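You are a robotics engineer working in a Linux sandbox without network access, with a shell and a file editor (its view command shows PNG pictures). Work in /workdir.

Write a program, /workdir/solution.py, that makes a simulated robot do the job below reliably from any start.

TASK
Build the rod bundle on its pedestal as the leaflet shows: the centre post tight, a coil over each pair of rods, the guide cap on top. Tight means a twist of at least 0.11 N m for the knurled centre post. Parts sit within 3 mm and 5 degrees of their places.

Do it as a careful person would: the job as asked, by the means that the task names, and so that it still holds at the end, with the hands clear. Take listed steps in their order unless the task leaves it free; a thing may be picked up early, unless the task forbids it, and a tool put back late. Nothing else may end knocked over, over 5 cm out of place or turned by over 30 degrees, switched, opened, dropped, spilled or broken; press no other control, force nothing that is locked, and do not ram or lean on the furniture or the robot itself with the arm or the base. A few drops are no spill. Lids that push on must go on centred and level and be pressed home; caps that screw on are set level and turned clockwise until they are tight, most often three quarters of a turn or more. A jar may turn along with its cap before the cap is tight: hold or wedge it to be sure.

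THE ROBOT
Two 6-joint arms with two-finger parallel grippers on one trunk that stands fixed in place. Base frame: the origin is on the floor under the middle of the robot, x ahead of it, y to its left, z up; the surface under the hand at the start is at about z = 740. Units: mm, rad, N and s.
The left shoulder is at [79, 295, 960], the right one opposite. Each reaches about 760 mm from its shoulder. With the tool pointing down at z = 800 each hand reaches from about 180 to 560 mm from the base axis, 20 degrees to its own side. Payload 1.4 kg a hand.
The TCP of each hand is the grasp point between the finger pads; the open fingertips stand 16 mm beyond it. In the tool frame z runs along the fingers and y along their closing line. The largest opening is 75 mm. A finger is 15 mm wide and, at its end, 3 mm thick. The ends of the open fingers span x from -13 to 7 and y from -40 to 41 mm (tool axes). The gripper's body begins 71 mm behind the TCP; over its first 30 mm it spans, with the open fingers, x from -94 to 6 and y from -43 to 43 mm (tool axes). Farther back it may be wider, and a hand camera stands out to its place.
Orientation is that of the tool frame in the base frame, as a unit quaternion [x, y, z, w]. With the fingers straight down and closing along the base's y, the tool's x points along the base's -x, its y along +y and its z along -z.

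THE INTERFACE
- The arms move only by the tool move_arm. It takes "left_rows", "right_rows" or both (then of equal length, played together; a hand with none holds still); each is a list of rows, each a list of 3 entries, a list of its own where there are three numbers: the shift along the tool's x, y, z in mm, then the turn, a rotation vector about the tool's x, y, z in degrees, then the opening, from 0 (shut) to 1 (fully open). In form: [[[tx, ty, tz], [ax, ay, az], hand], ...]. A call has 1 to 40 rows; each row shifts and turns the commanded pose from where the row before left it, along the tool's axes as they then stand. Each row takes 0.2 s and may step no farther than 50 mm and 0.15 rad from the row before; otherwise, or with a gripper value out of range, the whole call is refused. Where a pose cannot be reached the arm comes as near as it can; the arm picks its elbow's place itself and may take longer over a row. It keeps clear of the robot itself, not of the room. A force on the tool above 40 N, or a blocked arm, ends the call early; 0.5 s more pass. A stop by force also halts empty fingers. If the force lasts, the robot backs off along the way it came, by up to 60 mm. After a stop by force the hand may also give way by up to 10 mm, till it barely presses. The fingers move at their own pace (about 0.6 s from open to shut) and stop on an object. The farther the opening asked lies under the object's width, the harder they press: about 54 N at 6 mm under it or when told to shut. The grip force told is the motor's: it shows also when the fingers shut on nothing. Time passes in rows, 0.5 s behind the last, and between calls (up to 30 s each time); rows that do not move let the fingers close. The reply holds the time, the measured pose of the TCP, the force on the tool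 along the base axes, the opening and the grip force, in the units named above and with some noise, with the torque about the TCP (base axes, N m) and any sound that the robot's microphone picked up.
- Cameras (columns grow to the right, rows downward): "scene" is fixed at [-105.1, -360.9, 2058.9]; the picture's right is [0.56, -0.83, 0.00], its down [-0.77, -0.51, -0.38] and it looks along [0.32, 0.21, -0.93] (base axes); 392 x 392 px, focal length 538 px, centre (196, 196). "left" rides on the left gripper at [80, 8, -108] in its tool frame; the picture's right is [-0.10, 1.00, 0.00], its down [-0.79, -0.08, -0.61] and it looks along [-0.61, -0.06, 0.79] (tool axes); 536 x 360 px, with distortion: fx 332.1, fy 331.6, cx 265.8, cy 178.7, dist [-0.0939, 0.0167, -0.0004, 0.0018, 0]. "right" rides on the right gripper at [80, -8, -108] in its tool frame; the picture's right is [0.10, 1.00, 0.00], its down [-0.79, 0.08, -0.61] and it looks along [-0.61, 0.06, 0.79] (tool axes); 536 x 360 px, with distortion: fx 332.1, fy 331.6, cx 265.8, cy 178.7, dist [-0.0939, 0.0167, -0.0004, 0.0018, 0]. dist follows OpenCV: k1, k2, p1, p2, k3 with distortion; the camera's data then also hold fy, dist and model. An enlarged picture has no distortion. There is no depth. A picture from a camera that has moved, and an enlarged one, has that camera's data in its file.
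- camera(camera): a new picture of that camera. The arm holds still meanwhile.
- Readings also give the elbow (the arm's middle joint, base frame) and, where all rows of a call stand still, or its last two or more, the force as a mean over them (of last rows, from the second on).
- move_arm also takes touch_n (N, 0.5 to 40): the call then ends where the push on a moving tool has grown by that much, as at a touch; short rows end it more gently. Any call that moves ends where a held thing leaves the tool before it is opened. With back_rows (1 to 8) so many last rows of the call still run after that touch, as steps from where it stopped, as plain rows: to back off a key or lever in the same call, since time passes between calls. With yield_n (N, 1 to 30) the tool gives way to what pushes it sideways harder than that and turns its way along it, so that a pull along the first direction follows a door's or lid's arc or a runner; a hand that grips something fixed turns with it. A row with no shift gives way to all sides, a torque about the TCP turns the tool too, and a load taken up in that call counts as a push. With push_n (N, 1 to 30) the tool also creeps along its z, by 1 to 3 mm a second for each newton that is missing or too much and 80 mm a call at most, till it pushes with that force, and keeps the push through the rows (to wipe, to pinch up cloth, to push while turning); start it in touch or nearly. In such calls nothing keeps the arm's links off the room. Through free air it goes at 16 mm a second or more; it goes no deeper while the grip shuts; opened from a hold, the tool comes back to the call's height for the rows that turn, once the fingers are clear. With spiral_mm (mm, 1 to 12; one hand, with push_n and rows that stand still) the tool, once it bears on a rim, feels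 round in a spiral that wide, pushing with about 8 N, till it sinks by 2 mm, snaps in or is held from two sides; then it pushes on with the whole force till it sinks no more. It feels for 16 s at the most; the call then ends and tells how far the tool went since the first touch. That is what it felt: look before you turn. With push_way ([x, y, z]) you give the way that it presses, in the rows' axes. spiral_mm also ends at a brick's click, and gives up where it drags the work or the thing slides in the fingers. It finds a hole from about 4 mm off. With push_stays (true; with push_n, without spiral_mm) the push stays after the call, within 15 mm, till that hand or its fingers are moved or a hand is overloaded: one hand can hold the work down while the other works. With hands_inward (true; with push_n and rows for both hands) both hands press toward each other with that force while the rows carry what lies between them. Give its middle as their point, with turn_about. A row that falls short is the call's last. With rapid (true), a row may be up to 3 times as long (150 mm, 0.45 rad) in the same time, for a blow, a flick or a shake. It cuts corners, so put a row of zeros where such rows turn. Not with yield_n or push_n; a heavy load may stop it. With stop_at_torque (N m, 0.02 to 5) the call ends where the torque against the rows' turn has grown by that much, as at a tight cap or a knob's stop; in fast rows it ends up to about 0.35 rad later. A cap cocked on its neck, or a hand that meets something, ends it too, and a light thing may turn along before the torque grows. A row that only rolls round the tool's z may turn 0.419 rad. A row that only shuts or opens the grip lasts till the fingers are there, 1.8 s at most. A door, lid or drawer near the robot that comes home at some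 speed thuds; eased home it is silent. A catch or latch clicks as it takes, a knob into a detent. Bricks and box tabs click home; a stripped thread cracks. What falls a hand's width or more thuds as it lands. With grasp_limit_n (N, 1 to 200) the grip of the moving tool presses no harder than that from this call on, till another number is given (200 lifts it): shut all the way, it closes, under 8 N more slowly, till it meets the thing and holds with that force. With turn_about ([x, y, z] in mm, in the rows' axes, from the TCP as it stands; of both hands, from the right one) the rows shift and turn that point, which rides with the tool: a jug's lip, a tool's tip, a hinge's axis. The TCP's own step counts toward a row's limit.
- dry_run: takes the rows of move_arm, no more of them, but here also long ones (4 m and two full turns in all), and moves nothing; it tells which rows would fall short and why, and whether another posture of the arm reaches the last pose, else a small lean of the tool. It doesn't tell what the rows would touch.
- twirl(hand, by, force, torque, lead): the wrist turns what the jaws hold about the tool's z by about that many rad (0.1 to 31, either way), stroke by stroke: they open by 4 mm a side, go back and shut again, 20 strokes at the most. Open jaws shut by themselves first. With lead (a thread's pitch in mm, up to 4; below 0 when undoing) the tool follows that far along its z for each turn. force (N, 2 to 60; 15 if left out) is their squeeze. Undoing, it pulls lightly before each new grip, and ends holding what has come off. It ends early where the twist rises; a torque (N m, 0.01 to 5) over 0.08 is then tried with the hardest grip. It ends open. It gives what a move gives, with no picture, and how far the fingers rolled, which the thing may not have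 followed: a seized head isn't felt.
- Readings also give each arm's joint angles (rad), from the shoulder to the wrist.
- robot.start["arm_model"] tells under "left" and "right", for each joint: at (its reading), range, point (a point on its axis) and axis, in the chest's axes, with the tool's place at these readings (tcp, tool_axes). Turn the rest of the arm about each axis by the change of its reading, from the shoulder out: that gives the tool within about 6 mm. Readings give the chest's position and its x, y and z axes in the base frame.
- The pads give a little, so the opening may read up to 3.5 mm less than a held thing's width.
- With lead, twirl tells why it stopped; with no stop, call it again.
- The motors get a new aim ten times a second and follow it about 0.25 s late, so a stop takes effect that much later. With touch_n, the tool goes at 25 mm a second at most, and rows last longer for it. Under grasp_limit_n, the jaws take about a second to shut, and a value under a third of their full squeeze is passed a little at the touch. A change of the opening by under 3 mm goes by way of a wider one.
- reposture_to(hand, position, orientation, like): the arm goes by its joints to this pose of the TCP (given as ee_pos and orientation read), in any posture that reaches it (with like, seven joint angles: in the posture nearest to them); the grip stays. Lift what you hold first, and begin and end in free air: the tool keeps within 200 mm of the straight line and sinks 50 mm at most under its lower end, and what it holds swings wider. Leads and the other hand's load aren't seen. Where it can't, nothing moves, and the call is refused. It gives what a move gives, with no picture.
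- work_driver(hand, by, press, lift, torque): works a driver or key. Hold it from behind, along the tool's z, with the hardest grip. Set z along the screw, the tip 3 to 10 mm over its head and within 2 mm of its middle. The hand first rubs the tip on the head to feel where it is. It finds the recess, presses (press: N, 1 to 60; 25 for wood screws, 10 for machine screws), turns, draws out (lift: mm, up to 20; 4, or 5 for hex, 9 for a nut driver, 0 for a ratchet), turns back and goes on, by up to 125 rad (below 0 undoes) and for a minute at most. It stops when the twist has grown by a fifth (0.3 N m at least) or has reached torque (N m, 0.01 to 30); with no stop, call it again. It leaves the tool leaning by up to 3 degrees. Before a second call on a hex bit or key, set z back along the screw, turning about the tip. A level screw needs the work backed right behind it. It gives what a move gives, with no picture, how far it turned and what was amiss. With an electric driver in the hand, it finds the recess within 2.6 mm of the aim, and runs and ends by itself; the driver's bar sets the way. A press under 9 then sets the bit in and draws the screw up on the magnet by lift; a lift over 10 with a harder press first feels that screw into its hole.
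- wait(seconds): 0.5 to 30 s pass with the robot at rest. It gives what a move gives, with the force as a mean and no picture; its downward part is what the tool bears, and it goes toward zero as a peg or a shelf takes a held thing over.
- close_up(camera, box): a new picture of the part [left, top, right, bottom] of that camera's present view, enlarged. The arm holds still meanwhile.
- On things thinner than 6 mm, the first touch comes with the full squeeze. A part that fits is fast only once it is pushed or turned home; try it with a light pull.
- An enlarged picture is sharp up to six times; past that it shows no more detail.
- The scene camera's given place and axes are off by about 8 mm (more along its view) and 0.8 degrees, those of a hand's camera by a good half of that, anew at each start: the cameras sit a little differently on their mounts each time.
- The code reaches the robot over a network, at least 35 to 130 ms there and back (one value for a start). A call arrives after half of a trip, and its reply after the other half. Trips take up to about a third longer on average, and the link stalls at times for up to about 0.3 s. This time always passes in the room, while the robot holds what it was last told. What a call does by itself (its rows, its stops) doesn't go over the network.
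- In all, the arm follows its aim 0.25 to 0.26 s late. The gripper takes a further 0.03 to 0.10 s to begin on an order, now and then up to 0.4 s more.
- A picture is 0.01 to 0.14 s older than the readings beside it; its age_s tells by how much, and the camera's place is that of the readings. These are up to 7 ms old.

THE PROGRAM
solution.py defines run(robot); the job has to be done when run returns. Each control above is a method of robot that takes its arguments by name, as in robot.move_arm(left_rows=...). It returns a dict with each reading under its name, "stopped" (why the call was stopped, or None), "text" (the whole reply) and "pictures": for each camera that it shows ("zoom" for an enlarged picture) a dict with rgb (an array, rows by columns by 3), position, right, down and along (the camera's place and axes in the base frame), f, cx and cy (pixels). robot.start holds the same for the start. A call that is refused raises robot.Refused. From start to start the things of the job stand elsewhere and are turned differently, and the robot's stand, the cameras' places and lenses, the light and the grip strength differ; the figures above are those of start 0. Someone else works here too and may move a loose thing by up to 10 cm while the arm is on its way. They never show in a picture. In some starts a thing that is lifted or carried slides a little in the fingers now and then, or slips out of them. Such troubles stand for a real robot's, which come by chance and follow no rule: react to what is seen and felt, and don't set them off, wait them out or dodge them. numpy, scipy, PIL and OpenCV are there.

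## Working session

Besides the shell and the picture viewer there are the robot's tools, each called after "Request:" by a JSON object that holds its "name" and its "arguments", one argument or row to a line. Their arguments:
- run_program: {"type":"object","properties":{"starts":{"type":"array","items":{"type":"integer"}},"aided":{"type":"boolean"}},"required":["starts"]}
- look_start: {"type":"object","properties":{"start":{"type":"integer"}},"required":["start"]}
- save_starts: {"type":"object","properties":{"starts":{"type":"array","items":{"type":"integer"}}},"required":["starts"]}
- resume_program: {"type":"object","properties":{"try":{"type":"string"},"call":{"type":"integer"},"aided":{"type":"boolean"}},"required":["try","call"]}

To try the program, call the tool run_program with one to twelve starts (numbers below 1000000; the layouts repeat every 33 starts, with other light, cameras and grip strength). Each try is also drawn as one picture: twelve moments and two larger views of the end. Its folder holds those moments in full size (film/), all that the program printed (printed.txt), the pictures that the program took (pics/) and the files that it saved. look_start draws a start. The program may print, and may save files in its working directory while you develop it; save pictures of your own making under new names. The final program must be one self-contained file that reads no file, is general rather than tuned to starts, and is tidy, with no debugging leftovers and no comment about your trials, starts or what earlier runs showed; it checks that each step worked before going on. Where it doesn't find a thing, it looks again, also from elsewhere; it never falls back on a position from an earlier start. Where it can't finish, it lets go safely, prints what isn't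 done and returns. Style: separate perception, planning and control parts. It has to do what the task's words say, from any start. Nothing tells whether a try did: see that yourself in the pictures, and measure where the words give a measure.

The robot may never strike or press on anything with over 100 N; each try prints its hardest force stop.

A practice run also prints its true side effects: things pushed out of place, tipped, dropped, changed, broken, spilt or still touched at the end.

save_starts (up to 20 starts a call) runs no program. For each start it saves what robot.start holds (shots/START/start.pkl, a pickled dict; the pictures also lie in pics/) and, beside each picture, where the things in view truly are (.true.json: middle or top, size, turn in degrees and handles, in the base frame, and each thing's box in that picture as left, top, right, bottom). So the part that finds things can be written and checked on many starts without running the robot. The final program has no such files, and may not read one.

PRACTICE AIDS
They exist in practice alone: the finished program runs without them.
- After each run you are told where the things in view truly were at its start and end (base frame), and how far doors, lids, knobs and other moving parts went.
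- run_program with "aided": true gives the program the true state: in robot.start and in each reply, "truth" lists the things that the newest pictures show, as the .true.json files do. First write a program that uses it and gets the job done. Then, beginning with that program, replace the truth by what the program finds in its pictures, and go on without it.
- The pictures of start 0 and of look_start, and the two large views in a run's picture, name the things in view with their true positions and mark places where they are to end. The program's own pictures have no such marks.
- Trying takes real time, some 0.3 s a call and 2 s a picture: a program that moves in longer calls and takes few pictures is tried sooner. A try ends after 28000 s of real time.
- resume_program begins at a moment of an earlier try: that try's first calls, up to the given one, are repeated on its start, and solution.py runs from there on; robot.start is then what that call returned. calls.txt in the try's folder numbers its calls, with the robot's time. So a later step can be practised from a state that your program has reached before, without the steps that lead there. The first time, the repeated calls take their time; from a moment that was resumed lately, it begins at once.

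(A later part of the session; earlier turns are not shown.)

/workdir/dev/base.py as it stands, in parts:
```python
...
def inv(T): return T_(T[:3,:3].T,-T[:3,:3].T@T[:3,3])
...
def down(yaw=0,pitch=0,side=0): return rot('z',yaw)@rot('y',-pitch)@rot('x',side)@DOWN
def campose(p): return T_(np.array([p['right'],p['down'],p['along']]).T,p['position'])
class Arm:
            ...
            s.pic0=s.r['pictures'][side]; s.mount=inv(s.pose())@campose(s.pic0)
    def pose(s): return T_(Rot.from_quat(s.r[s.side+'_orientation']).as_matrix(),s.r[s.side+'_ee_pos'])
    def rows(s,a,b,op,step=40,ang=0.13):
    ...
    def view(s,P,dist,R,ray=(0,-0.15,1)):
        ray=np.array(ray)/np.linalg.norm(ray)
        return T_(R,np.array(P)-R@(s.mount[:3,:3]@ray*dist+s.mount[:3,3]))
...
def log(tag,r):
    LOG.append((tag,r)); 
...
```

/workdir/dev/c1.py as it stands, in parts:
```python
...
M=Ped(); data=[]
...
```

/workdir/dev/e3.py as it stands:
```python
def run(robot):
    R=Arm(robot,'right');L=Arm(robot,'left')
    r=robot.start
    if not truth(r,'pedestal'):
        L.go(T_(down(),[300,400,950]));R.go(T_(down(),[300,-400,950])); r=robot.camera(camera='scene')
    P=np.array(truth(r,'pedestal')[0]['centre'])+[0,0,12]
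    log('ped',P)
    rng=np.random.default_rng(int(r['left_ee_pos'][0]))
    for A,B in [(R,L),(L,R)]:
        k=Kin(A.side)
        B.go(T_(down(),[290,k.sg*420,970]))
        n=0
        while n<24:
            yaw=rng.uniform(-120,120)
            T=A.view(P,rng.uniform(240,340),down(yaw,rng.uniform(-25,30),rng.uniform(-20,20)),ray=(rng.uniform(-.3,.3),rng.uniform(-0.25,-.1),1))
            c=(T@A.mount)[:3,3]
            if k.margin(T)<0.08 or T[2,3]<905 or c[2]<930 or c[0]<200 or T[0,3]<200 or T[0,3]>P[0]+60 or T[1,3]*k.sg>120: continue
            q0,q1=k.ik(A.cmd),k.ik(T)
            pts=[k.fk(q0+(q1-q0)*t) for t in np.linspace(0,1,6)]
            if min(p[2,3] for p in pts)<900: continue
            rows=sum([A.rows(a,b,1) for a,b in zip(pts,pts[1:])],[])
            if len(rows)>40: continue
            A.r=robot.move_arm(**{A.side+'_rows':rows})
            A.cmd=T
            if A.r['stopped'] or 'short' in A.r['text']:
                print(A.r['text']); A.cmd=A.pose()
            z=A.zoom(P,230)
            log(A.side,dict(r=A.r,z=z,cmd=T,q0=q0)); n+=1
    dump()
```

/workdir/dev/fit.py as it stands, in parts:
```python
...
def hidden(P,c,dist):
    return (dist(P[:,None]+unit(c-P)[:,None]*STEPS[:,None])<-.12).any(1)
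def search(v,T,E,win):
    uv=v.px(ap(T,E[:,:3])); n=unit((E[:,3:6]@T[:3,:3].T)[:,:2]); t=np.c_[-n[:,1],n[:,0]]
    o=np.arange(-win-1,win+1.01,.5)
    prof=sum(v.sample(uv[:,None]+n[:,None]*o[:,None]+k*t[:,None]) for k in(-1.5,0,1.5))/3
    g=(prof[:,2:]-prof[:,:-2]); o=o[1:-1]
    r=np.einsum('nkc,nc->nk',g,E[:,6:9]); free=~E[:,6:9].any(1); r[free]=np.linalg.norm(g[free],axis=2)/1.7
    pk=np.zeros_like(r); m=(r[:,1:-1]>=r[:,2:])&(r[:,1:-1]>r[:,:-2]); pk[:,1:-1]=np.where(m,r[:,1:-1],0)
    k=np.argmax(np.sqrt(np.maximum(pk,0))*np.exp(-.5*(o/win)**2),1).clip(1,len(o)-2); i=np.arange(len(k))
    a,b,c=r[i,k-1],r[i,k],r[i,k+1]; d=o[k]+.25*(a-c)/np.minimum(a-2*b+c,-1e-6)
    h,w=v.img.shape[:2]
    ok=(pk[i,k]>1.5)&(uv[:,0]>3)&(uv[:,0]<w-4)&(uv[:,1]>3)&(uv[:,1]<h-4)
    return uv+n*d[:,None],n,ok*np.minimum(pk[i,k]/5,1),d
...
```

View /workdir/v/a.png

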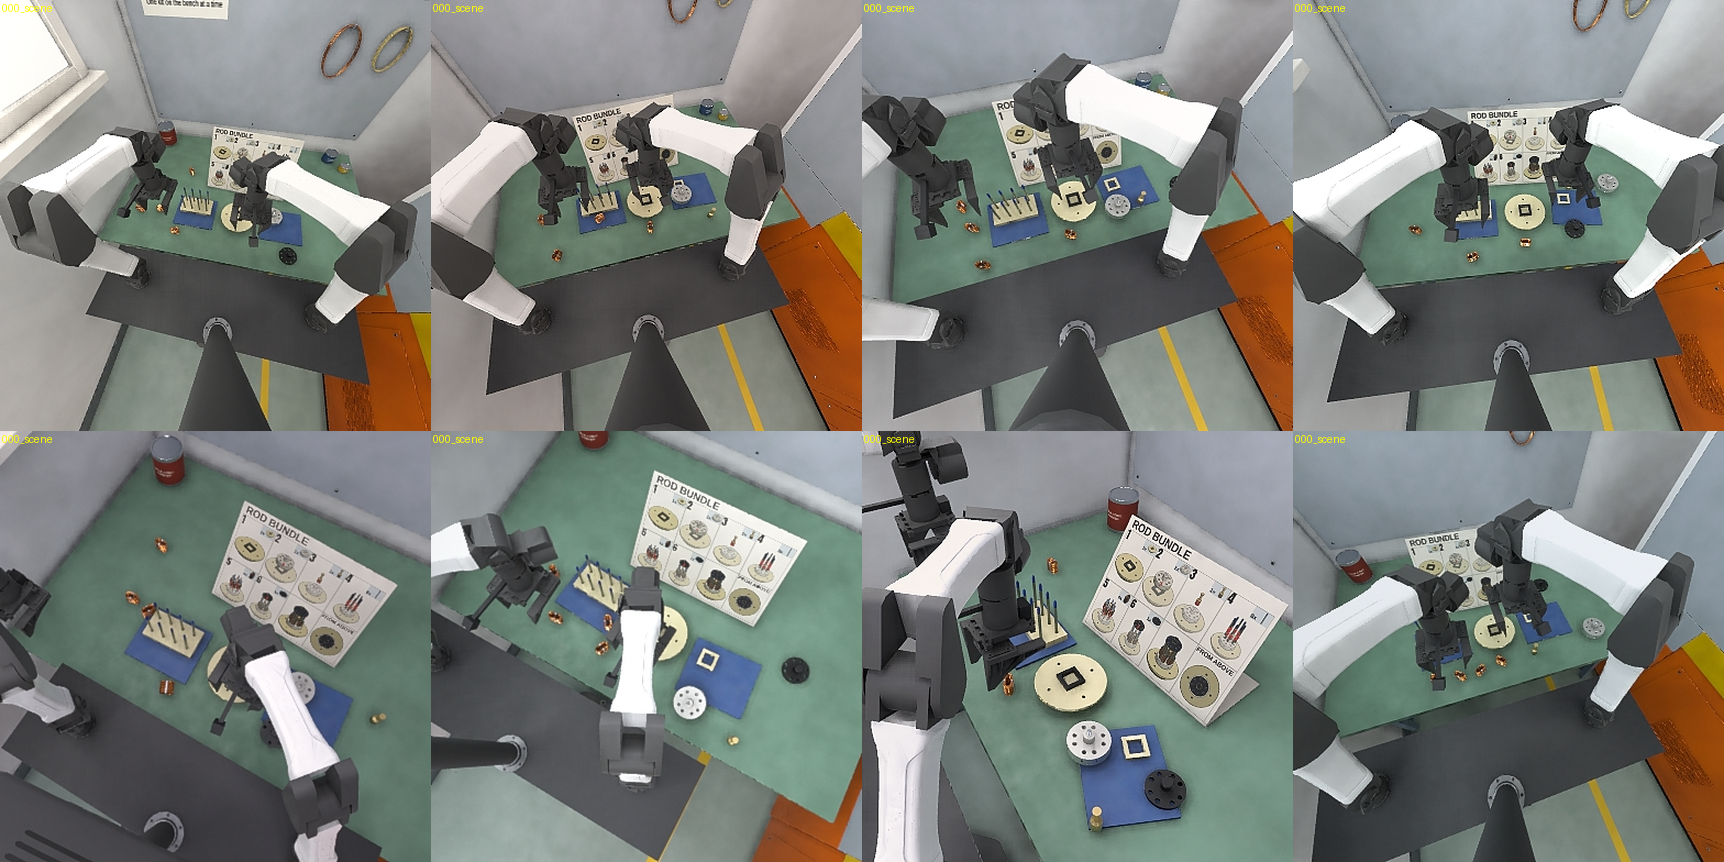

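View /workdir/v/b.png

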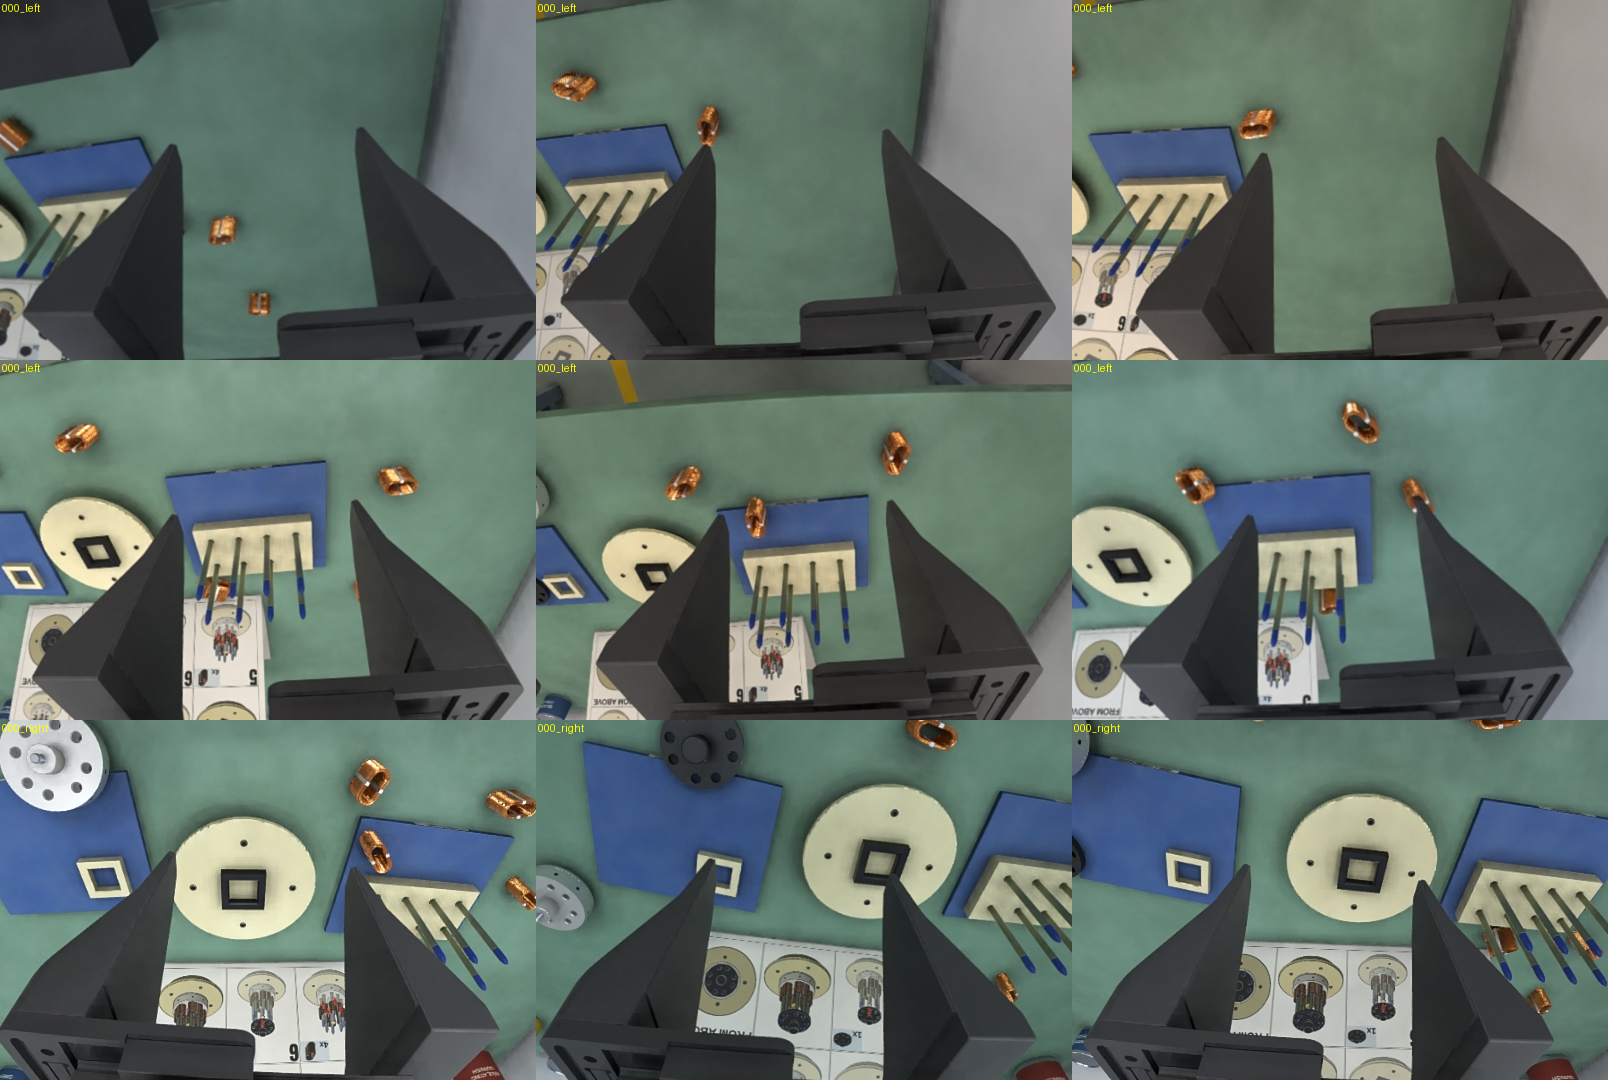

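```bash
mkdir -p /workdir/src; cd /workdir/src; cat > a_geometry.py <<'E'
"""Builds the rod bundle on its pedestal: collar, centre post, eight rods, four coils, guide cap.

The file has six parts: geometry, models of the things and of the robot, perception, planning,
control, and the job itself.  Lengths are in mm, angles in rad, poses are 4 x 4 matrices.
"""
from dataclasses import dataclass

import cv2
import numpy as np
from scipy.optimize import least_squares
from scipy.spatial.transform import Rotation

# =====================================================================================
# Geometry
# =====================================================================================
DEG = np.pi / 180
UP = np.array([0.0, 0.0, 1.0])
TABLE_Z = 740.0


def pose(R, p=(0, 0, 0)):
    R, p = np.asarray(R, float), np.asarray(p, float)
    T = np.zeros(np.broadcast_shapes(R.shape[:-2], p.shape[:-1]) + (4, 4))
    T[..., :3, :3], T[..., :3, 3], T[..., 3, 3] = R, p, 1
    return T


def shift(p):
    return pose(np.eye(3), p)


def rise(height):
    return shift(np.multiply.outer(height, UP))


def turn(axis, angle):
    i, j = {"x": (1, 2), "y": (2, 0), "z": (0, 1)}[axis]
    T = np.zeros(np.shape(angle) + (4, 4)) + np.eye(4)
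    T[..., i, i] = T[..., j, j] = np.cos(angle)
    T[..., j, i], T[..., i, j] = np.sin(angle), -np.sin(angle)
    return T


def inverse(T):
    R = np.swapaxes(T[..., :3, :3], -1, -2)
    return pose(R, -(R @ T[..., :3, 3:])[..., 0])


def apply(T, P):
    """Points P (..., 3) carried by one pose, or points (n, 3) carried by each of many poses."""
    moved = np.asarray(P, float) @ np.swapaxes(T[..., :3, :3], -1, -2)
    return moved + (T[:3, 3] if T.ndim == 2 else T[..., None, :3, 3])


def twist(x):
    """The pose for a shift x[:3] and a rotation vector x[3:]."""
    return pose(Rotation.from_rotvec(x[..., 3:]).as_matrix(), x[..., :3])


def untwist(T):
    return np.concatenate([T[..., :3, 3], Rotation.from_matrix(T[..., :3, :3]).as_rotvec()], -1)


def unit(v):
    v = np.asarray(v, float)
    return v / (np.linalg.norm(v, axis=-1, keepdims=True) + 1e-12)


def distance(a, b):
    return np.linalg.norm(np.subtract(a, b), axis=-1)


def angle_between(a, b):
    return np.arccos(np.clip((unit(a) * unit(b)).sum(-1), -1, 1))


def aligning(a, b):
    """The smallest rotation that takes direction a to direction b."""
    return twist(np.r_[0, 0, 0, unit(np.cross(a, b)) * angle_between(a, b)])


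def turned_about(T, rotation, point):
    return shift(point) @ rotation @ shift(-np.asarray(point)) @ T


def spread(T, mm, degrees, frame=None):
    """Covariance of a twist of T, from deviations along and about the axes of another frame.

    Without a frame, these are the world's axes at T's origin."""
    between = inverse(T) @ (shift(T[:3, 3]) if frame is None else frame)
    R = between[:3, :3]
    A = np.block([[R, np.cross(between[:3, 3], R.T).T], [np.zeros((3, 3)), R]])
    A = A * np.r_[np.ones(3) * mm, np.ones(3) * degrees * DEG]
    return A @ A.T


def grid(*axes):
    """All combinations of the given values, one flat array for each."""
    return [a.ravel() for a in np.meshgrid(*axes, indexing="ij")]


def hand_down(yaw, pitch):
    """Fingers down, then leaning by pitch toward the direction yaw; the camera is on the other side."""
    return turn("z", yaw) @ turn("y", np.pi - pitch)
E
cat > c_robot.py <<'E'


# =====================================================================================
# Model of the robot
# =====================================================================================
class Kinematics:
    """One arm: the ideal linkage that the readings follow, and the true one as calibrated."""

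    SHOULDER, UPPER_ARM, FOREARM, WRIST, TCP = 20.0, 264.0, (-60.0, 0.0, 245.0), 74.0, (44.0, 0.0, 166.3)
    LOW = np.array([-2.58, -1.53, 0.36, -1.53, 0.04, -2.05])
    HIGH = np.array([3.01, 2.05, 3.05, 1.53, 3.10, 2.05])
    MASSES = ((1, 1.2, (0, 0, 132)), (2, 0.9, (-50, 0, 120)), (3, 0.45, (0, 0, 50)),
              (4, 0.35, (0, 0, 20)), (5, 0.7, (10, 0, 70)))
    # Expected size of the errors: joint offsets, sag per N m, place of the base, place of the tool.
    ERROR_SIZE = np.r_[[2.5 * DEG] * 6, np.array([0.01, 0.15, 0.2, 0.6, 0.6, 0.6]) * DEG,
                       [6.0] * 3, [0.6 * DEG] * 3, [2.0] * 3, [0.5 * DEG] * 3]

    def __init__(self, side):
        self.sign = 1.0 if side == "right" else -1.0
        self.base = np.array([60.0, -300.0 * self.sign, 960.0])
        self.errors = np.zeros(24)

    def links(self, q):
        """Frames of the six links and of the tool."""
        q = np.moveaxis(q, -1, 0)
        frames = [shift(self.base) @ turn("z", self.sign * q[0])]
        for offset, joint in (((self.SHOULDER, 0, 0), turn("y", q[1])),
                              ((0, 0, self.UPPER_ARM), turn("y", q[2])),
                              (self.FOREARM, turn("y", q[3])),
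                              ((0, 0, self.WRIST), turn("x", self.sign * (q[4] - np.pi / 2))),
                              ((0, 0, 0), turn("z", self.sign * q[5])),
                              (self.TCP, np.eye(4))):
            frames.append(frames[-1] @ shift(offset) @ joint)
        return frames

    def ideal_tool(self, q):
        return self.links(q)[-1]

    def ideal_joints(self, T):
        """Joint angles for a pose of the ideal linkage; out of reach, the elbow comes out straight."""
        wrist = T[..., :3, 3] - T[..., :3, :3] @ self.TCP - self.base
        swing = np.arctan2(wrist[..., 1], wrist[..., 0])
        R = turn("z", -swing) @ T
        pitch = (np.arctan2(R[..., 0, 2], R[..., 2, 2]) + 1) % (2 * np.pi) - 1
        lean = -np.arcsin(np.clip(R[..., 1, 2], -1, 1))
        roll = np.arctan2(R[..., 1, 0], R[..., 1, 1])
        x = np.hypot(wrist[..., 0], wrist[..., 1]) - self.SHOULDER - self.WRIST * np.sin(pitch)
        z = wrist[..., 2] - self.WRIST * np.cos(pitch)
        a, b = self.UPPER_ARM, np.linalg.norm(self.FOREARM)
        bend = np.arccos(np.clip((x * x + z * z - a * a - b * b) / (2 * a * b), -1, 1))
        shoulder = np.arctan2(x, z) - np.arctan2(b * np.sin(bend), a + b * np.cos(bend))
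        elbow = bend + np.arctan2(-self.FOREARM[0], self.FOREARM[2])
        return np.stack([self.sign * swing, shoulder, elbow, pitch - shoulder - elbow,
                         np.pi / 2 + self.sign * lean, self.sign * roll], -1)

    def gravity_torque(self, q):
        frames, torque = self.links(q), np.zeros(np.shape(q))
        for link, mass, centre in self.MASSES:
            place = frames[link][..., :3, :] @ np.r_[centre, 1]
            for joint, axis, sign in ((1, 1, 1), (2, 1, 1), (3, 1, 1), (4, 0, self.sign), (5, 2, self.sign)):
                if joint <= link:
                    moment = np.cross(place - frames[joint][..., :3, 3], -9.81e-3 * mass * UP)
                    torque[..., joint] += sign * (moment * frames[joint][..., :3, axis]).sum(-1)
        return torque

    def _ends(self):
        return turned_about(np.eye(4), twist(self.errors[12:18]), self.base), twist(self.errors[18:])

    def tool(self, q, torque=None):
        """Where the tool truly is at these readings."""
        torque = self.gravity_torque(q) if torque is None else torque
        base, tool = self._ends()
        return base @ self.ideal_tool(q + self.errors[:6] + self.errors[6:12] * torque) @ tool

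    def joints(self, T):
        """The readings at which the tool truly is at T."""
        base, tool = self._ends()
        q = self.ideal_joints(inverse(base) @ T @ inverse(tool)) - self.errors[:6]
        return q - self.errors[6:12] * self.gravity_torque(q)

    def margin(self, q):
        """How far the joints are from their limits and the elbow from being straight."""
        stretched = q[..., 2] + self.errors[2] - self.LOW[2]
        return np.minimum(np.minimum(q - self.LOW, self.HIGH - q).min(-1), stretched)


class Gripper:
    """The hand in the tool's frame: convex pieces for what it hides, spheres for what it may touch."""

    FULL = 75.0
    # Cuts through a finger: z, least x, greatest x, thickness.
    CUTS = np.array([(16, -5.5, 5.5, 1.6), (0, -22, 6, 4.2), (-12, -37, 6, 6.5), (-22, -52, 6, 11),
                     (-35, -95, 6, 16), (-58, -95, 6, 21)])

    def __init__(self, camera_place):
        finger = []
        for z in np.r_[16:-23:-3.8, -29:-59:-7]:
            low, high, thick = (np.interp(-z, -self.CUTS[:, 0], self.CUTS[:, k]) for k in (1, 2, 3))
            radius = min(thick / 2, 5.5)
            along = np.linspace(low + radius, high - radius, int((high - low) / max(3.5, 1.5 * radius)) + 1)
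            finger += [(x, y, z, radius) for x in along for y in {radius, thick - radius}]
        self.finger = np.array(finger)
        body = [(x, y, z, 14) for x in np.linspace(-82, -5, 6) for y in np.linspace(-36, 36, 6) for z in (-72, -88)]
        body += [(-44, 0, z, 33) for z in (-105, -130, -155)]
        body += [(*(camera_place + (4, 0, -6)), 23)]
        body += [(*p, 12) for p in np.linspace(camera_place + (0, 0, -12), (-10, 0, -110), 7)]
        self.body = np.array(body)

    def spheres(self, opening):
        finger = self.finger + (0, opening / 2, 0, 0)
        return np.vstack([finger, finger * (1, -1, 1, 1), self.body])

    def pieces(self, opening):
        pieces = [np.array([(x, y, z) for x in (-95, 8) for y in (-50, 50) for z in (-56, -95)])]
        for side in (1, -1):
            for cuts in zip(self.CUTS, self.CUTS[1:]):
                pieces.append(np.array([(x, side * (opening / 2 + y), z) for z, low, high, thick in cuts
                                        for x in (low, high) for y in (0, thick)]))
        return pieces


def arm_spheres(kinematics, q):
    """Spheres around the forearm and the wrist, for each row of joint angles."""
    frames = kinematics.links(q)
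    along = [(2, (-60, 0, z), 40) for z in (0, 60, 120, 180, 245)] + [(3, (0, 0, 35), 42), (4, (0, 0, 0), 42)]
    centres = np.stack([frames[link][..., :3, :] @ np.r_[p, 1] for link, p, _ in along], -2)
    radii = np.broadcast_to([[r] for *_, r in along], centres.shape[:-1] + (1,))
    return np.concatenate([centres, radii], -1)
E
cat > b_shapes.py <<'E'


# =====================================================================================
# Models of the things
# =====================================================================================
# An edge sample is a row of nine numbers: the point, the outward normal of the plane through the
# edge and the eye, and the way the colour changes outward (zero where any change will do).
ANY, BRIGHTER, LESS_RED, LESS_BLUE = np.array([(0, 0, 0), (1 / 3, 1 / 3, 1 / 3), (-0.7, 0.7, 0), (0.5, 0.5, -1)])


def edge_samples(P, tangent, outward, eye, change):
    normal = unit(np.cross(tangent, P - eye))
    normal *= np.where((normal * outward).sum(-1) < 0, -1, 1)[:, None]
    return np.c_[P, normal, np.tile(change, (len(P), 1))]


def circle(radius, centre, count):
    a = (np.arange(count) + 0.5) * 2 * np.pi / count
    return np.c_[np.cos(a), np.sin(a), 0 * a] * radius + centre


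def ring_edge(radius, centre, count, eye, change=ANY, outward=None):
    radial = circle(1, (0, 0, 0), count)
    return edge_samples(radial * radius + centre, np.cross(UP, radial),
                        radial if outward is None else outward, eye, change)


def line_edge(a, b, outward, count, eye, change=ANY):
    return edge_samples(np.linspace(a, b, count + 2)[1:-1], np.subtract(b, a), np.array(outward), eye, change)


def flank_edges(cone, eye, count, change=ANY, centre=(0, 0, 0)):
    """The two outlines of a cone (r0, z0, r1, z1) along z."""
    r0, z0, r1, z1 = cone
    x, y, z = eye - centre
    cosine = (r0 + (r1 - r0) / (z1 - z0) * (z - z0)) / (np.hypot(x, y) + 1e-9)
    edges = [np.zeros((0, 9))]
    for side in (1, -1) if abs(cosine) < 0.95 else ():
        a = np.arctan2(y, x) + side * np.arccos(cosine)
        out = np.array([np.cos(a), np.sin(a), 0])
        edges.append(line_edge(out * r0 + UP * z0 + centre, out * r1 + UP * z1 + centre, out, count, eye, change))
    return np.vstack(edges)


def box_edges(centre, half, eye, count, change):
    """The outline of a box."""
    edges = []
    for along, (u, v) in enumerate(((1, 2), (0, 2), (0, 1))):
        for a, b in ((1, 1), (1, -1), (-1, 1), (-1, -1)):
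            out = a * np.eye(3)[u] + b * np.eye(3)[v]
            middle, reach = centre + out * half, np.eye(3)[along] * half
            if ((eye - middle)[u] * a > 0) != ((eye - middle)[v] * b > 0):
                edges.append(line_edge(middle - reach, middle + reach, out, count, eye, change))
    return np.vstack(edges)


def joined_distance(*outside):
    """Signed distance to the common part of solids whose faces meet squarely."""
    outside = np.array(outside)
    return np.linalg.norm(np.maximum(outside, 0), axis=0) + np.minimum(outside.max(0), 0)


def box_distance(P, centre, half):
    return joined_distance(*np.moveaxis(abs(P - centre) - half, -1, 0))


def box_corners(centre, half):
    return np.stack(grid(*[(-1, 1)] * 3), -1) * half + centre


def resting(yaws, tilts=(0,), headings=(0,)):
    yaw, tilt, heading = grid(yaws, tilts, headings)
    return turn("z", heading * DEG) @ turn("y", tilt * DEG) @ turn("z", yaw * DEG)


# The holes for the rods, pair by pair, and the middles of the pairs.
PAIR_RADIUS, PAIR_HALF = 28.37, 9.77
QUARTERS = turn("z", np.arange(4) * np.pi / 2)
HOLES = apply(QUARTERS, [(PAIR_RADIUS, -PAIR_HALF, 0), (PAIR_RADIUS, PAIR_HALF, 0)]).reshape(8, 3)


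class Shape:
    """A kind of thing in its own frame.  By default it is a stack of cones along z."""

    name = colour = ""
    cones = rims = ()
    postures = resting((0,))      # how it is mostly found
    upsets = np.zeros((0, 4, 4))  # how else it may have come to rest

    def __init__(self):
        self.pieces = self.convex_pieces()
        self.corners = np.vstack(self.pieces)
        self.middle = (self.corners.min(0) + self.corners.max(0)) / 2
        self.size = 2 * distance(self.corners, self.middle).max()

    def convex_pieces(self):
        return [np.vstack([circle(r0, UP * z0, 24), circle(r1, UP * z1, 24)]) for r0, z0, r1, z1 in self.cones]

    def distance(self, P):
        r, z = np.hypot(P[..., 0], P[..., 1]), P[..., 2]
        return np.min([joined_distance(r - np.interp(z, (z0, z1), (r0, r1)), np.maximum(z0 - z, z - z1))
                       for r0, z0, r1, z1 in self.cones], axis=0)

    def edges(self, eye):
        edges = [ring_edge(r, UP * z, int(16 + 1.5 * r), eye) for r, z in self.rims]
        edges += [flank_edges(cone, eye, int((cone[3] - cone[1]) / 3)) for cone in self.cones]
        return np.vstack(edges)


class Pedestal(Shape):
    """Origin in the middle of the plate's top."""

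    name, colour = "pedestal", "cream"
    RADIUS, PLATE, HEIGHT = 82.0, 6.0, 32.0
    SOCKET, SOCKET_HEIGHT, BORE, SCREW, SCREW_AT = 24.0, 10.0, 14.5, 4.0, 56.0
    cones = ((RADIUS, -PLATE, RADIUS, 0),)
    postures = resting(range(0, 90, 15))

    def convex_pieces(self):
        return super().convex_pieces() + [circle(60, -UP * self.HEIGHT, 12)]

    def socket(self):
        return UP * self.SOCKET_HEIGHT / 2, np.array([self.SOCKET, self.SOCKET, self.SOCKET_HEIGHT / 2])

    def distance(self, P):
        plate = joined_distance(np.hypot(P[..., 0], P[..., 1]) - self.RADIUS, P[..., 2])
        hollow = self.BORE - abs(P[..., :2]).max(-1)
        return np.minimum(plate, np.maximum(box_distance(P, *self.socket()), hollow))

    def edges(self, eye):
        top = ring_edge(self.RADIUS, (0, 0, 0), 100, eye)
        under = ring_edge(self.RADIUS, -UP * self.PLATE, 100, eye)
        facing = (top[:, :3] * (eye - top[:, :3])).sum(1) > 0
        edges = [top[~facing], under[facing], box_edges(*self.socket(), eye, 10, BRIGHTER)]
        for Q in QUARTERS:
            edges.append(ring_edge(self.SCREW, Q[:3, 0] * self.SCREW_AT, 12, eye, BRIGHTER))
            edges.append(line_edge(*apply(Q, [(self.BORE, -self.BORE, 0), (self.BORE, self.BORE, 0)]),
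                                   -Q[:3, 0], 6, eye, BRIGHTER))
        return np.vstack(edges)


class Rack(Shape):
    """The block that the rods stand in; origin in the middle of its top."""

    name, colour = "rack", "cream"
    HALF = np.array([42.0, 78.0, 9.0])
    HOLE, DEPTH = 4.7, 16.0
    PLACES = np.stack(grid((-22.0,  22.0), (-57.0, -19.0, 19.0, 57.0), (0.0,)), -1)
    postures = resting(range(-90, 90, 10))

    def convex_pieces(self):
        return [box_corners(-UP * self.HALF, self.HALF)]

    def distance(self, P):
        return box_distance(P, -UP * self.HALF, self.HALF)

    def edges(self, eye):
        return box_edges(-UP * self.HALF, self.HALF, eye, 16, ANY)


class Leaflet(Shape):
    """The leaning sheet with the room under it; origin in the middle of its lower edge."""

    name, colour = "leaflet", "white"
    WIDTH, LENGTH, SLOPE = 420.0, 297.0, unit((0.5, 0, 0.866))

    def sheet(self, across, up):
        return np.outer(across, (0, 1, 0)) + np.outer(up, self.SLOPE)

    def convex_pieces(self):
        return [self.sheet(*grid((-self.WIDTH / 2, self.WIDTH / 2), (0, self.LENGTH)))]

    def distance(self, P):
        return joined_distance(P @ np.cross(self.SLOPE, (0, 1, 0)), abs(P[..., 1]) - self.WIDTH / 2,
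                               P[..., 2] - self.LENGTH * self.SLOPE[2], P[..., 0] - 200)


class Collar(Shape):
    """Origin in the middle of the disc's top.  The square foot counts as round."""

    name, colour = "collar", "white"
    DISC, FOOT, HUB, STUD, HOLE = 24.0, 9.0, 20.0, 32.0, 5.0
    cones = ((14, -DISC - FOOT, 14, -DISC), (44, -DISC, 44, 0), (12, 0, 12, HUB), (4, HUB, 4, STUD))
    rims = ((44, 0), (44, -DISC), (12, HUB), (3, STUD))
    postures = np.vstack([resting((0,)), resting((0,), (15,), range(0, 360, 60))])
    upsets = resting((0,), (90, 144), range(0, 360, 20))

    def edges(self, eye):
        return np.vstack([super().edges(eye)] + [ring_edge(self.HOLE, c, 12, eye, BRIGHTER) for c in HOLES])


class Cap(Shape):
    """Origin in the middle of the disc's top."""

    name, colour = "cap", "black"
    DISC, HOLE = 8.0, 5.0
    cones = ((39, -DISC, 39, 0), (7, 0, 7, 9.5), (12, 9.5, 12, 24.5), (12, 24.5, 10.5, 26))
    rims = ((39, 0), (39, -DISC), (12, 9.5), (10.5, 26))
    postures = np.vstack([resting((0,)), resting((0,), (10,), range(0, 360, 90))])
    upsets = resting((0,), (137, 180), range(0, 360, 20))

    def edges(self, eye):
        return np.vstack([super().edges(eye)] + [ring_edge(self.HOLE, c, 12, eye) for c in HOLES])


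class Post(Shape):
    """Origin in the middle of the underside."""

    name, colour = "post", "brass"
    LENGTH = 64.0
    cones = ((11, 0, 11, 26), (11, 26, 5, 30), (5, 30, 5, 61), (8, 61, 8, LENGTH))
    rims = ((11, 0), (11, 26), (8, 61), (8, LENGTH - 0.7))
    postures = np.vstack([resting((0,)), resting((0,), (60, 94), range(0, 360, 15))])


class Rod(Shape):
    """Origin in the middle of the lower end; the blue nose is at the top."""

    name, colour = "rod", "rod"
    RADIUS, LENGTH, NOSE, TAPER, TIP = 3.7, 120.0, 100.0, 113.0, 1.5
    cones = ((RADIUS, 0, RADIUS, TAPER), (RADIUS, TAPER, TIP, LENGTH))
    upsets = resting((0,), (75, 90), range(0, 360, 6))

    def edges(self, eye):
        return np.vstack([flank_edges((self.RADIUS, 0, self.RADIUS, self.NOSE), eye, 24),
                          flank_edges((self.RADIUS, self.NOSE, self.RADIUS, self.TAPER), eye, 5, LESS_BLUE),
                          flank_edges((self.RADIUS, self.TAPER, self.TIP, self.LENGTH), eye, 4, LESS_BLUE),
                          ring_edge(self.TIP, UP * self.LENGTH, 12, eye, LESS_BLUE, UP),
                          ring_edge(self.RADIUS, UP * self.NOSE, 20, eye, LESS_BLUE, -UP),
                          ring_edge(self.RADIUS, (0, 0, 0), 24, eye)])


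class Coil(Shape):
    """A flat tube along z, wide along y; origin in its middle."""

    name, colour = "coil", "copper"
    OUTER, INNER, HALF = 9.75, 6.0, 17.0
    postures = np.vstack([resting(range(0, 180, 12)), resting((0,), (90,), range(0, 180, 12))])
    upsets = resting((90,), (90,), range(0, 180, 12))

    def outline(self, radius, z):
        ring = circle(radius, UP * z, 24)
        return ring + np.outer(np.sign(ring[:, 1]), (0, PAIR_HALF, 0))

    def convex_pieces(self):
        return [np.vstack([self.outline(self.OUTER, z) for z in (-self.HALF, self.HALF)])]

    def distance(self, P):
        r = np.hypot(P[..., 0], np.maximum(abs(P[..., 1]) - PAIR_HALF, 0))
        return joined_distance(np.maximum(r - self.OUTER, self.INNER - r), abs(P[..., 2]) - self.HALF)

    def rim(self, radius, z, eye, change):
        edges = []
        for side in (1, -1):
            end = ring_edge(radius, (0, side * PAIR_HALF, z), 28, eye, change)
            edges += [end[side * end[:, 1] > PAIR_HALF],
                      line_edge((side * radius, -PAIR_HALF, z), (side * radius, PAIR_HALF, z), (side, 0, 0), 8,
                                eye, change)]
        return np.vstack(edges)

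    def edges(self, eye):
        edges = []
        for side in (1, -1):
            rim = self.rim(self.OUTER, side * self.HALF, eye, LESS_RED)
            behind = rim[:, None, :3] + unit(rim[:, :3] - eye)[:, None] * [[1], [3], [6]]
            flanks = flank_edges((self.OUTER, -self.HALF, self.OUTER, self.HALF), eye, 10, LESS_RED,
                                 (0, side * PAIR_HALF, 0))
            edges += [rim[(self.distance(behind) > -0.15).all(1)], flanks[side * flanks[:, 1] > PAIR_HALF]]
        return np.vstack(edges + [self.rim(self.INNER, np.sign(eye[2]) * self.HALF, eye, BRIGHTER)])


class Fingertips(Shape):
    """The outlines of the two finger ends as the hand's own camera sees them, in the tool's frame."""

    def __init__(self, opening):
        self.opening = opening

    def distance(self, P):
        return np.ones(P.shape[:-1])

    def edges(self, eye):
        (z0, back0, front0, thick0), (z1, back1, front1, thick1) = Gripper.CUTS[:2]
        edges = []
        for side in (1, -1):
            pad = side * self.opening / 2
            tip = (front0, pad + side * thick0, z0)
            x0, x1 = (back0, back1) if side * (pad - eye[1]) > 0 else (front0, front1)
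            edges += [line_edge((front0, pad, z0), tip, UP, 4, eye, BRIGHTER),
                      line_edge(tip, (front1, pad + side * thick1, z1), (0, side, 0), 10, eye, BRIGHTER),
                      line_edge((x0, pad, z0), (x1, pad, z1), (0, -side, 0), 10, eye, BRIGHTER)]
        return np.vstack(edges)


PEDESTAL, RACK, LEAFLET = Pedestal(), Rack(), Leaflet()
COLLAR, POST, ROD, COIL, CAP = Collar(), Post(), Rod(), Coil(), Cap()


@dataclass(eq=False)
class Thing:
    """One thing with its pose, the covariance of a twist of that pose, and how well it matched a picture."""

    shape: Shape
    pose: np.ndarray
    cov: np.ndarray = None
    score: float = 0.0
    fitted: bool = False

    @property
    def middle(self):
        return apply(self.pose, self.shape.middle)

    @property
    def tilt(self):
        return angle_between(self.pose[:3, 2], UP)

    def pieces(self):
        return [apply(self.pose, piece) for piece in self.shape.pieces]

    def distance(self, P):
        return self.shape.distance(apply(inverse(self.pose), P))
E
cat > d_vision.py <<'E'


# =====================================================================================
# Perception: pictures and the fitting of shapes to them
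# =====================================================================================
def camera_pose(picture):
    axes = np.array([picture["right"], picture["down"], picture["along"]]).T
    return pose(Rotation.from_matrix(axes).as_matrix(), picture["position"])


class View:
    """An undistorted picture, the pose of its camera, and which of its pixels are hidden."""

    def __init__(self, picture, camera):
        self.image = cv2.GaussianBlur(picture["rgb"].astype(np.float32), (0, 0), 0.8)
        self.focal, self.centre = picture["f"], np.array([picture["cx"], picture["cy"]]) - 0.5
        self.camera = camera
        self.hidden = np.zeros(self.image.shape[:2], np.uint8)

    @property
    def eye(self):
        return self.camera[:3, 3]

    def project(self, P):
        local = apply(inverse(self.camera), P)
        return local[..., :2] / np.maximum(local[..., 2:], 1) * self.focal + self.centre

    def rays(self, pixels):
        flat = (np.asarray(pixels, float) - self.centre) / self.focal
        return unit(np.concatenate([flat, np.ones(flat.shape[:-1] + (1,))], -1)) @ self.camera[:3, :3].T

    def at_height(self, pixels, z):
        rays = self.rays(pixels)
        return self.eye + rays * (z - self.eye[2]) / np.minimum(rays[..., 2:], -1e-3)

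    def scale(self, point):
        """Pixels per mm at a point."""
        return self.focal / max(apply(inverse(self.camera), point)[2], 1)

    def silhouette(self, pieces):
        mask = np.zeros_like(self.hidden)
        for piece in pieces:
            outline = cv2.convexHull(np.int32(np.clip(self.project(piece), -2e4, 2e4) * 16))
            cv2.fillConvexPoly(mask, outline, 1, shift=4)
        return mask

    def without(self, pieces, border=2):
        """The same view, with what these convex pieces cover counted as hidden."""
        other = copy(self)
        other.hidden = self.hidden | cv2.dilate(self.silhouette(pieces), np.ones((2 * border + 1,) * 2, np.uint8))
        return other

    def lookup(self, layer, pixels, outside=0):
        x, y = np.moveaxis(np.rint(pixels).astype(int), -1, 0)
        rows, columns = layer.shape
        inside = (x > 2) & (x < columns - 3) & (y > 2) & (y < rows - 3)
        return np.where(inside, layer[y.clip(0, rows - 1), x.clip(0, columns - 1)], outside)

    def shows(self, P):
        return self.lookup(self.hidden, self.project(P), 1) == 0


def visible_edges(view, shape, T):
    eye = apply(inverse(T), view.eye)
    edges = shape.edges(eye)
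    edges = edges[view.shows(apply(T, edges[:, :3]))]
    steps = np.r_[0.7, 1.5, 2.5, 4, 6, 8:60:3.0][:, None]
    toward_eye = edges[:, None, :3] + unit(eye - edges[:, :3])[:, None] * steps
    return edges[(shape.distance(toward_eye) > -0.12).all(1)]


def match_edges(view, T, edges, window):
    """Seeks each edge along its normal in the picture; gives the place, the normal and a weight."""
    pixels = view.project(apply(T, edges[:, :3]))
    normal = unit((edges[:, 3:6] @ (inverse(view.camera) @ T)[:3, :3].T)[:, :2])
    offsets = np.arange(-window - 1, window + 1.01, 0.5)
    across = pixels[:, None] + normal[:, None] * offsets[:, None]
    along = normal[:, None, ::-1] * (-1.5, 1.5)
    profile = sum(cv2.remap(view.image, np.float32(across + k * along), None, cv2.INTER_CUBIC,
                            borderMode=cv2.BORDER_REPLICATE) for k in (-1, 0, 1)) / 3
    slope, offsets = profile[:, 2:] - profile[:, :-2], offsets[1:-1]
    strength = np.where(edges[:, 6:].any(1)[:, None], np.einsum("nkc,nc->nk", slope, edges[:, 6:]),
                        np.linalg.norm(slope, axis=2) / 1.7)
    before, middle, after = strength[:, :-2], strength[:, 1:-1], strength[:, 2:]
    peaks = np.where((middle >= after) & (middle > before), np.maximum(middle, 0), 0)
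    best = np.arange(len(edges)), np.argmax(np.sqrt(peaks) * np.exp(-0.5 * (offsets[1:-1] / window) ** 2), 1)
    refinement = 0.25 * (before - after)[best] / np.minimum((before - 2 * middle + after)[best], -1e-6)
    found = pixels + normal * (offsets[1:-1][best[1]] + refinement.clip(-0.5, 0.5))[:, None]
    return found, normal, np.where(peaks[best] > 1.2, np.minimum(peaks[best] / 4, 1), 0)


def fit_edges(view, thing):
    """The thing as this view shows it: its edges fitted to the picture, under its pose as a prior.

    The score is the share of its edges that were found.  A seventh unknown takes up the blur that
    makes all outlines look a little wider or narrower."""
    shape, T, swell = thing.shape, thing.pose, 0.0
    scale = view.scale(apply(T, shape.middle))
    prior = np.zeros((7, 7))
    prior[:6, :6], prior[6, 6] = np.linalg.inv(thing.cov), (0.25 + 0.04 * scale) ** -2
    doubt = np.sqrt(np.trace(thing.cov[:3, :3]) / 3 + np.trace(thing.cov[3:, 3:]) / 3 * (shape.size / 4) ** 2)
    widest = np.clip(2 * doubt * scale, 4, np.clip(shape.size * scale / 12, 4, 22))
    for window in np.r_[np.geomspace(widest, 2, 3 + int(widest / 5)), 2]:
        edges = visible_edges(view, shape, T)
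        if len(edges) < 12:
            return Thing(shape, thing.pose, thing.cov)
        found, normal, weight = match_edges(view, T, edges, window)
        for tolerance in np.maximum(window / np.array([1, 1.75, 2.5]), 0.8):
            to_camera = inverse(view.camera) @ T
            P = apply(to_camera, edges[:, :3])
            error = ((found - view.project(apply(T, edges[:, :3]))) * normal).sum(1) - swell
            slope = np.c_[normal, -(normal * P[:, :2]).sum(1) / P[:, 2]] * view.focal / P[:, 2:] @ to_camera[:3, :3]
            J = np.c_[slope, np.cross(edges[:, :3], slope), np.ones(len(P))]
            w = weight / (1 + (error / tolerance) ** 2) ** 2 / tolerance ** 2
            information = J.T @ (J * w[:, None]) + prior
            so_far = np.r_[untwist(inverse(thing.pose) @ T), swell]
            step = np.linalg.solve(information, J.T @ (w * error) - prior @ so_far)
            T, swell = T @ twist(step[:6]), swell + step[6]
    score = np.mean((weight > 0.3) & (abs(error) < 1.2))
    return Thing(shape, T, np.linalg.inv(information)[:6, :6], float(score))
E
sed -i 's/^from dataclasses import dataclass/from copy import copy\nfrom dataclasses import dataclass/' a_geometry.py
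sed -i 's/    def __init__(self, opening):\n        self.opening = opening/X/' b_shapes.py
python - <<'E'
import re
s=open('b_shapes.py').read()
s=s.replace('''    def __init__(self, opening):
        self.opening = opening

''','''    def __init__(self, opening):
        self.opening = opening
        super().__init__()

    def convex_pieces(self):
        return [box_corners(UP * 8, (6, self.opening / 2, 8))]

''')
open('b_shapes.py','w').write(s)
E
cd ..; cat > dev/lib.py <<'E'
import glob,pickle,sys,time,os,json
for _f in sorted(glob.glob('/workdir/src/*.py')): exec(compile(open(_f).read(),_f,'exec'))
np.set_printoptions(precision=2,suppress=True,linewidth=220)
def draw(v,th,sc=1.5,gam=.7,im=None):
    if im is None:
        im=cv2.resize((255*(np.clip(v.image,0,255)/255.)**gam).astype('uint8'),None,fx=sc,fy=sc,interpolation=cv2.INTER_CUBIC)
        cs,_=cv2.findContours(cv2.resize(v.hidden,None,fx=sc,fy=sc,interpolation=cv2.INTER_NEAREST),cv2.RETR_LIST,cv2.CHAIN_APPROX_NONE); cv2.drawContours(im,cs,-1,(90,90,255),1)
    if th is None: return im
    E=visible_edges(v,th.shape,th.pose)
    if len(E)==0: return im
    q,n,w=match_edges(v,th.pose,E,3); p=v.project(apply(th.pose,E[:,:3])); e=((q-p)*n).sum(1)
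    for p,e,w in zip(p,e,w): cv2.circle(im,tuple(int(x) for x in (p+.5)*sc),1,(0,255,0) if abs(e)<1.2 and w>.3 else (255,0,0),-1)
    return im
def label(im,t,at=(4,14)): cv2.putText(im,t,at,cv2.FONT_HERSHEY_SIMPLEX,.45,(255,255,0),1); return im
def sheet(ims,cols,out='v/a.png'):
    h=max(i.shape[0] for i in ims);w=max(i.shape[1] for i in ims); W=np.zeros((h*((len(ims)+cols-1)//cols),w*cols,3),'uint8')
    for j,i in enumerate(ims): W[j//cols*h:j//cols*h+i.shape[0],j%cols*w:j%cols*w+i.shape[1]]=i
    cv2.imwrite(out,W[:,:,::-1])
def learn(make,p,data,rounds=4,fixed=(),sig=1.):
    """make(p,D)->shape; data: dicts v,th(prior). shared dimensions"""
    names=list(p)
    for rnd in range(rounds):
        H=np.diag([1e9 if n in fixed else sig**-2 for n in names]);b=np.zeros(len(p))
        for D in data:
            v=D['v']; M=make(p,D); th=fit_edges(v,Thing(M,D['th'].pose,D['cov'])); D['th']=th; T=th.pose; c=apply(inverse(T),v.eye)
            E0=M.edges(c); Ev=visible_edges(v,M,T)
            if len(Ev)<12: continue
            vis=(abs(E0[:,None,:3]-Ev[None,:,:3]).sum(2)<1e-9).any(1)
            q,n,w=match_edges(v,T,E0[vis],5 if rnd<rounds-2 else 3)
            res=lambda T,E:((q-v.project(apply(T,E[vis][:,:3])))*n).sum(1)
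            e=res(T,E0); Es=[make({**p,k:p[k]+1e-4},D).edges(c) for k in names]
            if any(len(E)!=len(E0) for E in Es): continue
            Jp=np.array([(res(T,E)-e)/1e-4 for E in Es]).T; Jt=np.array([(res(T@twist(1e-5*x),E0)-e)/1e-5 for x in np.eye(6)]).T
            W=np.sqrt(w/(1+(e/(3 if rnd<rounds-2 else 1.2))**2)**2); Jp*=W[:,None];Jt*=W[:,None];e=e*W
            K=np.linalg.solve(Jt.T@Jt+np.linalg.inv(D['cov']),Jt.T@Jp); H+=Jp.T@Jp-Jp.T@Jt@K; b-=Jp.T@e-K.T@(Jt.T@e)
        p={k:p[k]+x for k,x in zip(names,np.linalg.solve(H,b))}
    print({k:round(float(x),2) for k,x in p.items()},'score',np.mean([D['th'].score for D in data]).round(3)); return p
def sub(cls):
    def make(p,D=None):
        s=cls.__new__(cls); s.__dict__.update(p); s.__init__(); return s
    return make
def reading_pose(r,side): return pose(Rotation.from_quat(r[side+'_orientation']).as_matrix(),r[side+'_ee_pos'])
E
cat > dev/t1.py <<'E'
exec(open('dev/lib.py').read())
cal=pickle.load(open('dev/cal.pkl','rb')); print(len(cal),cal[0].keys())
for st in (0,4,12):
    L=pickle.load(open(f'runs/006_start{st}/log.pkl','rb')); print(L[0],[t for t,_ in L[1:4]],L[1][1].keys(),len(L))
print(cal[0])
E
python dev/t1.py; cat dev/c1.py
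```

```text
144 dict_keys(['st', 'side', 'C', 'Cr', 'q', 'tool', 'cmd', 'q0', 'score'])
('ped', array([380., -60., 773.])) ['right', 'right', 'right'] dict_keys(['r', 'z', 'cmd', 'q0']) 49
('ped', array([380., -60., 773.])) ['right', 'right', 'right'] dict_keys(['r', 'z', 'cmd', 'q0']) 49
('ped', array([430., -10., 773.])) ['right', 'right', 'right'] dict_keys(['r', 'z', 'cmd', 'q0']) 49
{'st': 0, 'side': 'right', 'C': array([[  -0.42,    0.6 ,    0.68,  221.84],
       [   0.8 ,   -0.12,    0.59, -203.91],
       [   0.43,    0.79,   -0.43,  940.13],
       [   0.  ,    0.  ,    0.  ,    1.  ]]), 'Cr': array([[  -0.44,    0.61,    0.66,  204.4 ],
       [   0.87,    0.13,    0.47, -126.8 ],
       [   0.2 ,    0.78,   -0.59,  998.  ],
       [   0.  ,    0.  ,    0.  ,    1.  ]]), 'q': array([0.68, 0.12, 1.96, 0.76, 1.44, 0.36]), 'tool': array([[ -0.92,  -0.36,   0.15, 290.1 ],
       [ -0.3 ,   0.91,   0.29, -64.1 ],
       [ -0.24,   0.23,  -0.95, 916.7 ],
       [  0.  ,   0.  ,   0.  ,   1.  ]]), 'cmd': array([[ -0.92,  -0.37,   0.15, 287.87],
       [ -0.31,   0.9 ,   0.31, -62.46],
       [ -0.25,   0.24,  -0.94, 917.03],
       [  0.  ,   0.  ,   0.  ,   1.  ]]), 'q0': array([0.59, 0.35, 1.45, 1.34, 1.57, 0.59]), 'score': 0.2247191011235955}
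for f in ['base','kin','fit']: exec(open(f'dev/{f}.py').read())
from scipy.optimize import least_squares
from scipy import ndimage as ni
def init(v,Tw):
    im=v.img; cream=(im[...,0]>im[...,2]*1.08)&(im[...,0]>im[...,1]*.85)&(im.sum(2)>330)
    lab,n=ni.label(cream); k=np.argmax(np.bincount(lab.ravel())[1:])+1; m=lab==k
    hole=ni.binary_fill_holes(m)&~m; lab,n=ni.label(hole)
    if n==0 or np.bincount(lab.ravel())[1:].max()<500: mm=m
    else: mm=lab==np.argmax(np.bincount(lab.ravel())[1:])+1
    y,x=ni.center_of_mass(mm); T=inv(v.cam)@Tw
    d=np.array([(x-v.cx)/v.f,(y-v.cy)/v.f,1]); p=ap(T,np.array([0,0,-5.]))
    Rr=Rot.align_vectors([d],[p])[0].as_matrix(); return T_(Rr,[0,0,0])@T
M=Ped(); data=[]
for st in [0,4,12]:
    L=pickle.load(open(f'runs/006_start{st}/log.pkl','rb')); Tw=T_(np.eye(3),[*L[0][1][:2],782])
    for side,d in L[1:]:
        v=View(d['z']['pictures']['zoom']); data.append(dict(st=st,side=side,v=v,T=init(v,Tw),Tw=Tw,d=d))
for rnd in range(4):
    for D in data: D['T'],D['i']=fit(D['v'],M,D['T'])
    H=np.zeros((6,6));b=np.zeros(6)
    for D in data:
        if D['i']['score']<.3: continue
        T,v,i=D['T'],D['v'],D['i']; c=inv(T)[:3,3]; E0=M.edges(c); vis=~hidden(E0[:,:3],c,M.inside)
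        if vis.sum()!=len(i['e']): continue
        def res(T,p):
            E=Ped(p).edges(c)[vis]; return ((i['q']-v.px(ap(T,E[:,:3])))*i['n']).sum(1)
        e=res(T,M.p); Jp=np.array([(res(T,M.p+1e-3*x)-e)/1e-3 for x in np.eye(6)]).T; Jt=np.array([(res(T@twist(1e-4*x),M.p)-e)/1e-4 for x in np.eye(6)]).T
        Jp[abs(Jp)>100]=0
        W=np.sqrt(i['w']/(1+(e/1.5)**2)**2); Jp*=W[:,None];Jt*=W[:,None];e=e*W
        Q=np.linalg.qr(Jt)[0]; Jp-=Q@(Q.T@Jp); H+=Jp.T@Jp;b-=Jp.T@e
    H+=np.diag([1,1e9,1,1,1,1]); M.p+=np.linalg.solve(H,b); print(M.p,np.mean([D['i']['score'] for D in data]))
ims=[draw(D['v'],D['T'],D['i'],1.5) for D in data[::36]]
cv2.imwrite('v/a.png',np.vstack([np.hstack(ims[:2]),np.hstack(ims[2:4])])[:,:,::-1])
out=[]
for D in data:
    C=D['Tw']@inv(D['T']); r=D['d']['r']; side=D['side']; a=Arm.__new__(Arm);a.side=side;a.r=r
    out.append(dict(st=D['st'],side=side,C=C,Cr=D['v'].cam,q=joints(r,side),tool=a.pose(),cmd=D['d']['cmd'],q0=D['d']['q0'],score=D['i']['score']))
pickle.dump(out,open('dev/cal.pkl','wb'))
for o in out[:48:2]:
    m=inv(o['tool'])@o['Cr']; t=o['C']@inv(m); d=inv(o['tool'])@t
    print(o['side'],'%.2f'%o['score'],o['q'],t[:3,3]-o['tool'][:3,3],Rot.from_matrix(d[:3,:3]).as_rotvec(degrees=True),np.degrees(Kin(o['side']).ik(o['cmd'])-o['q']))
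```

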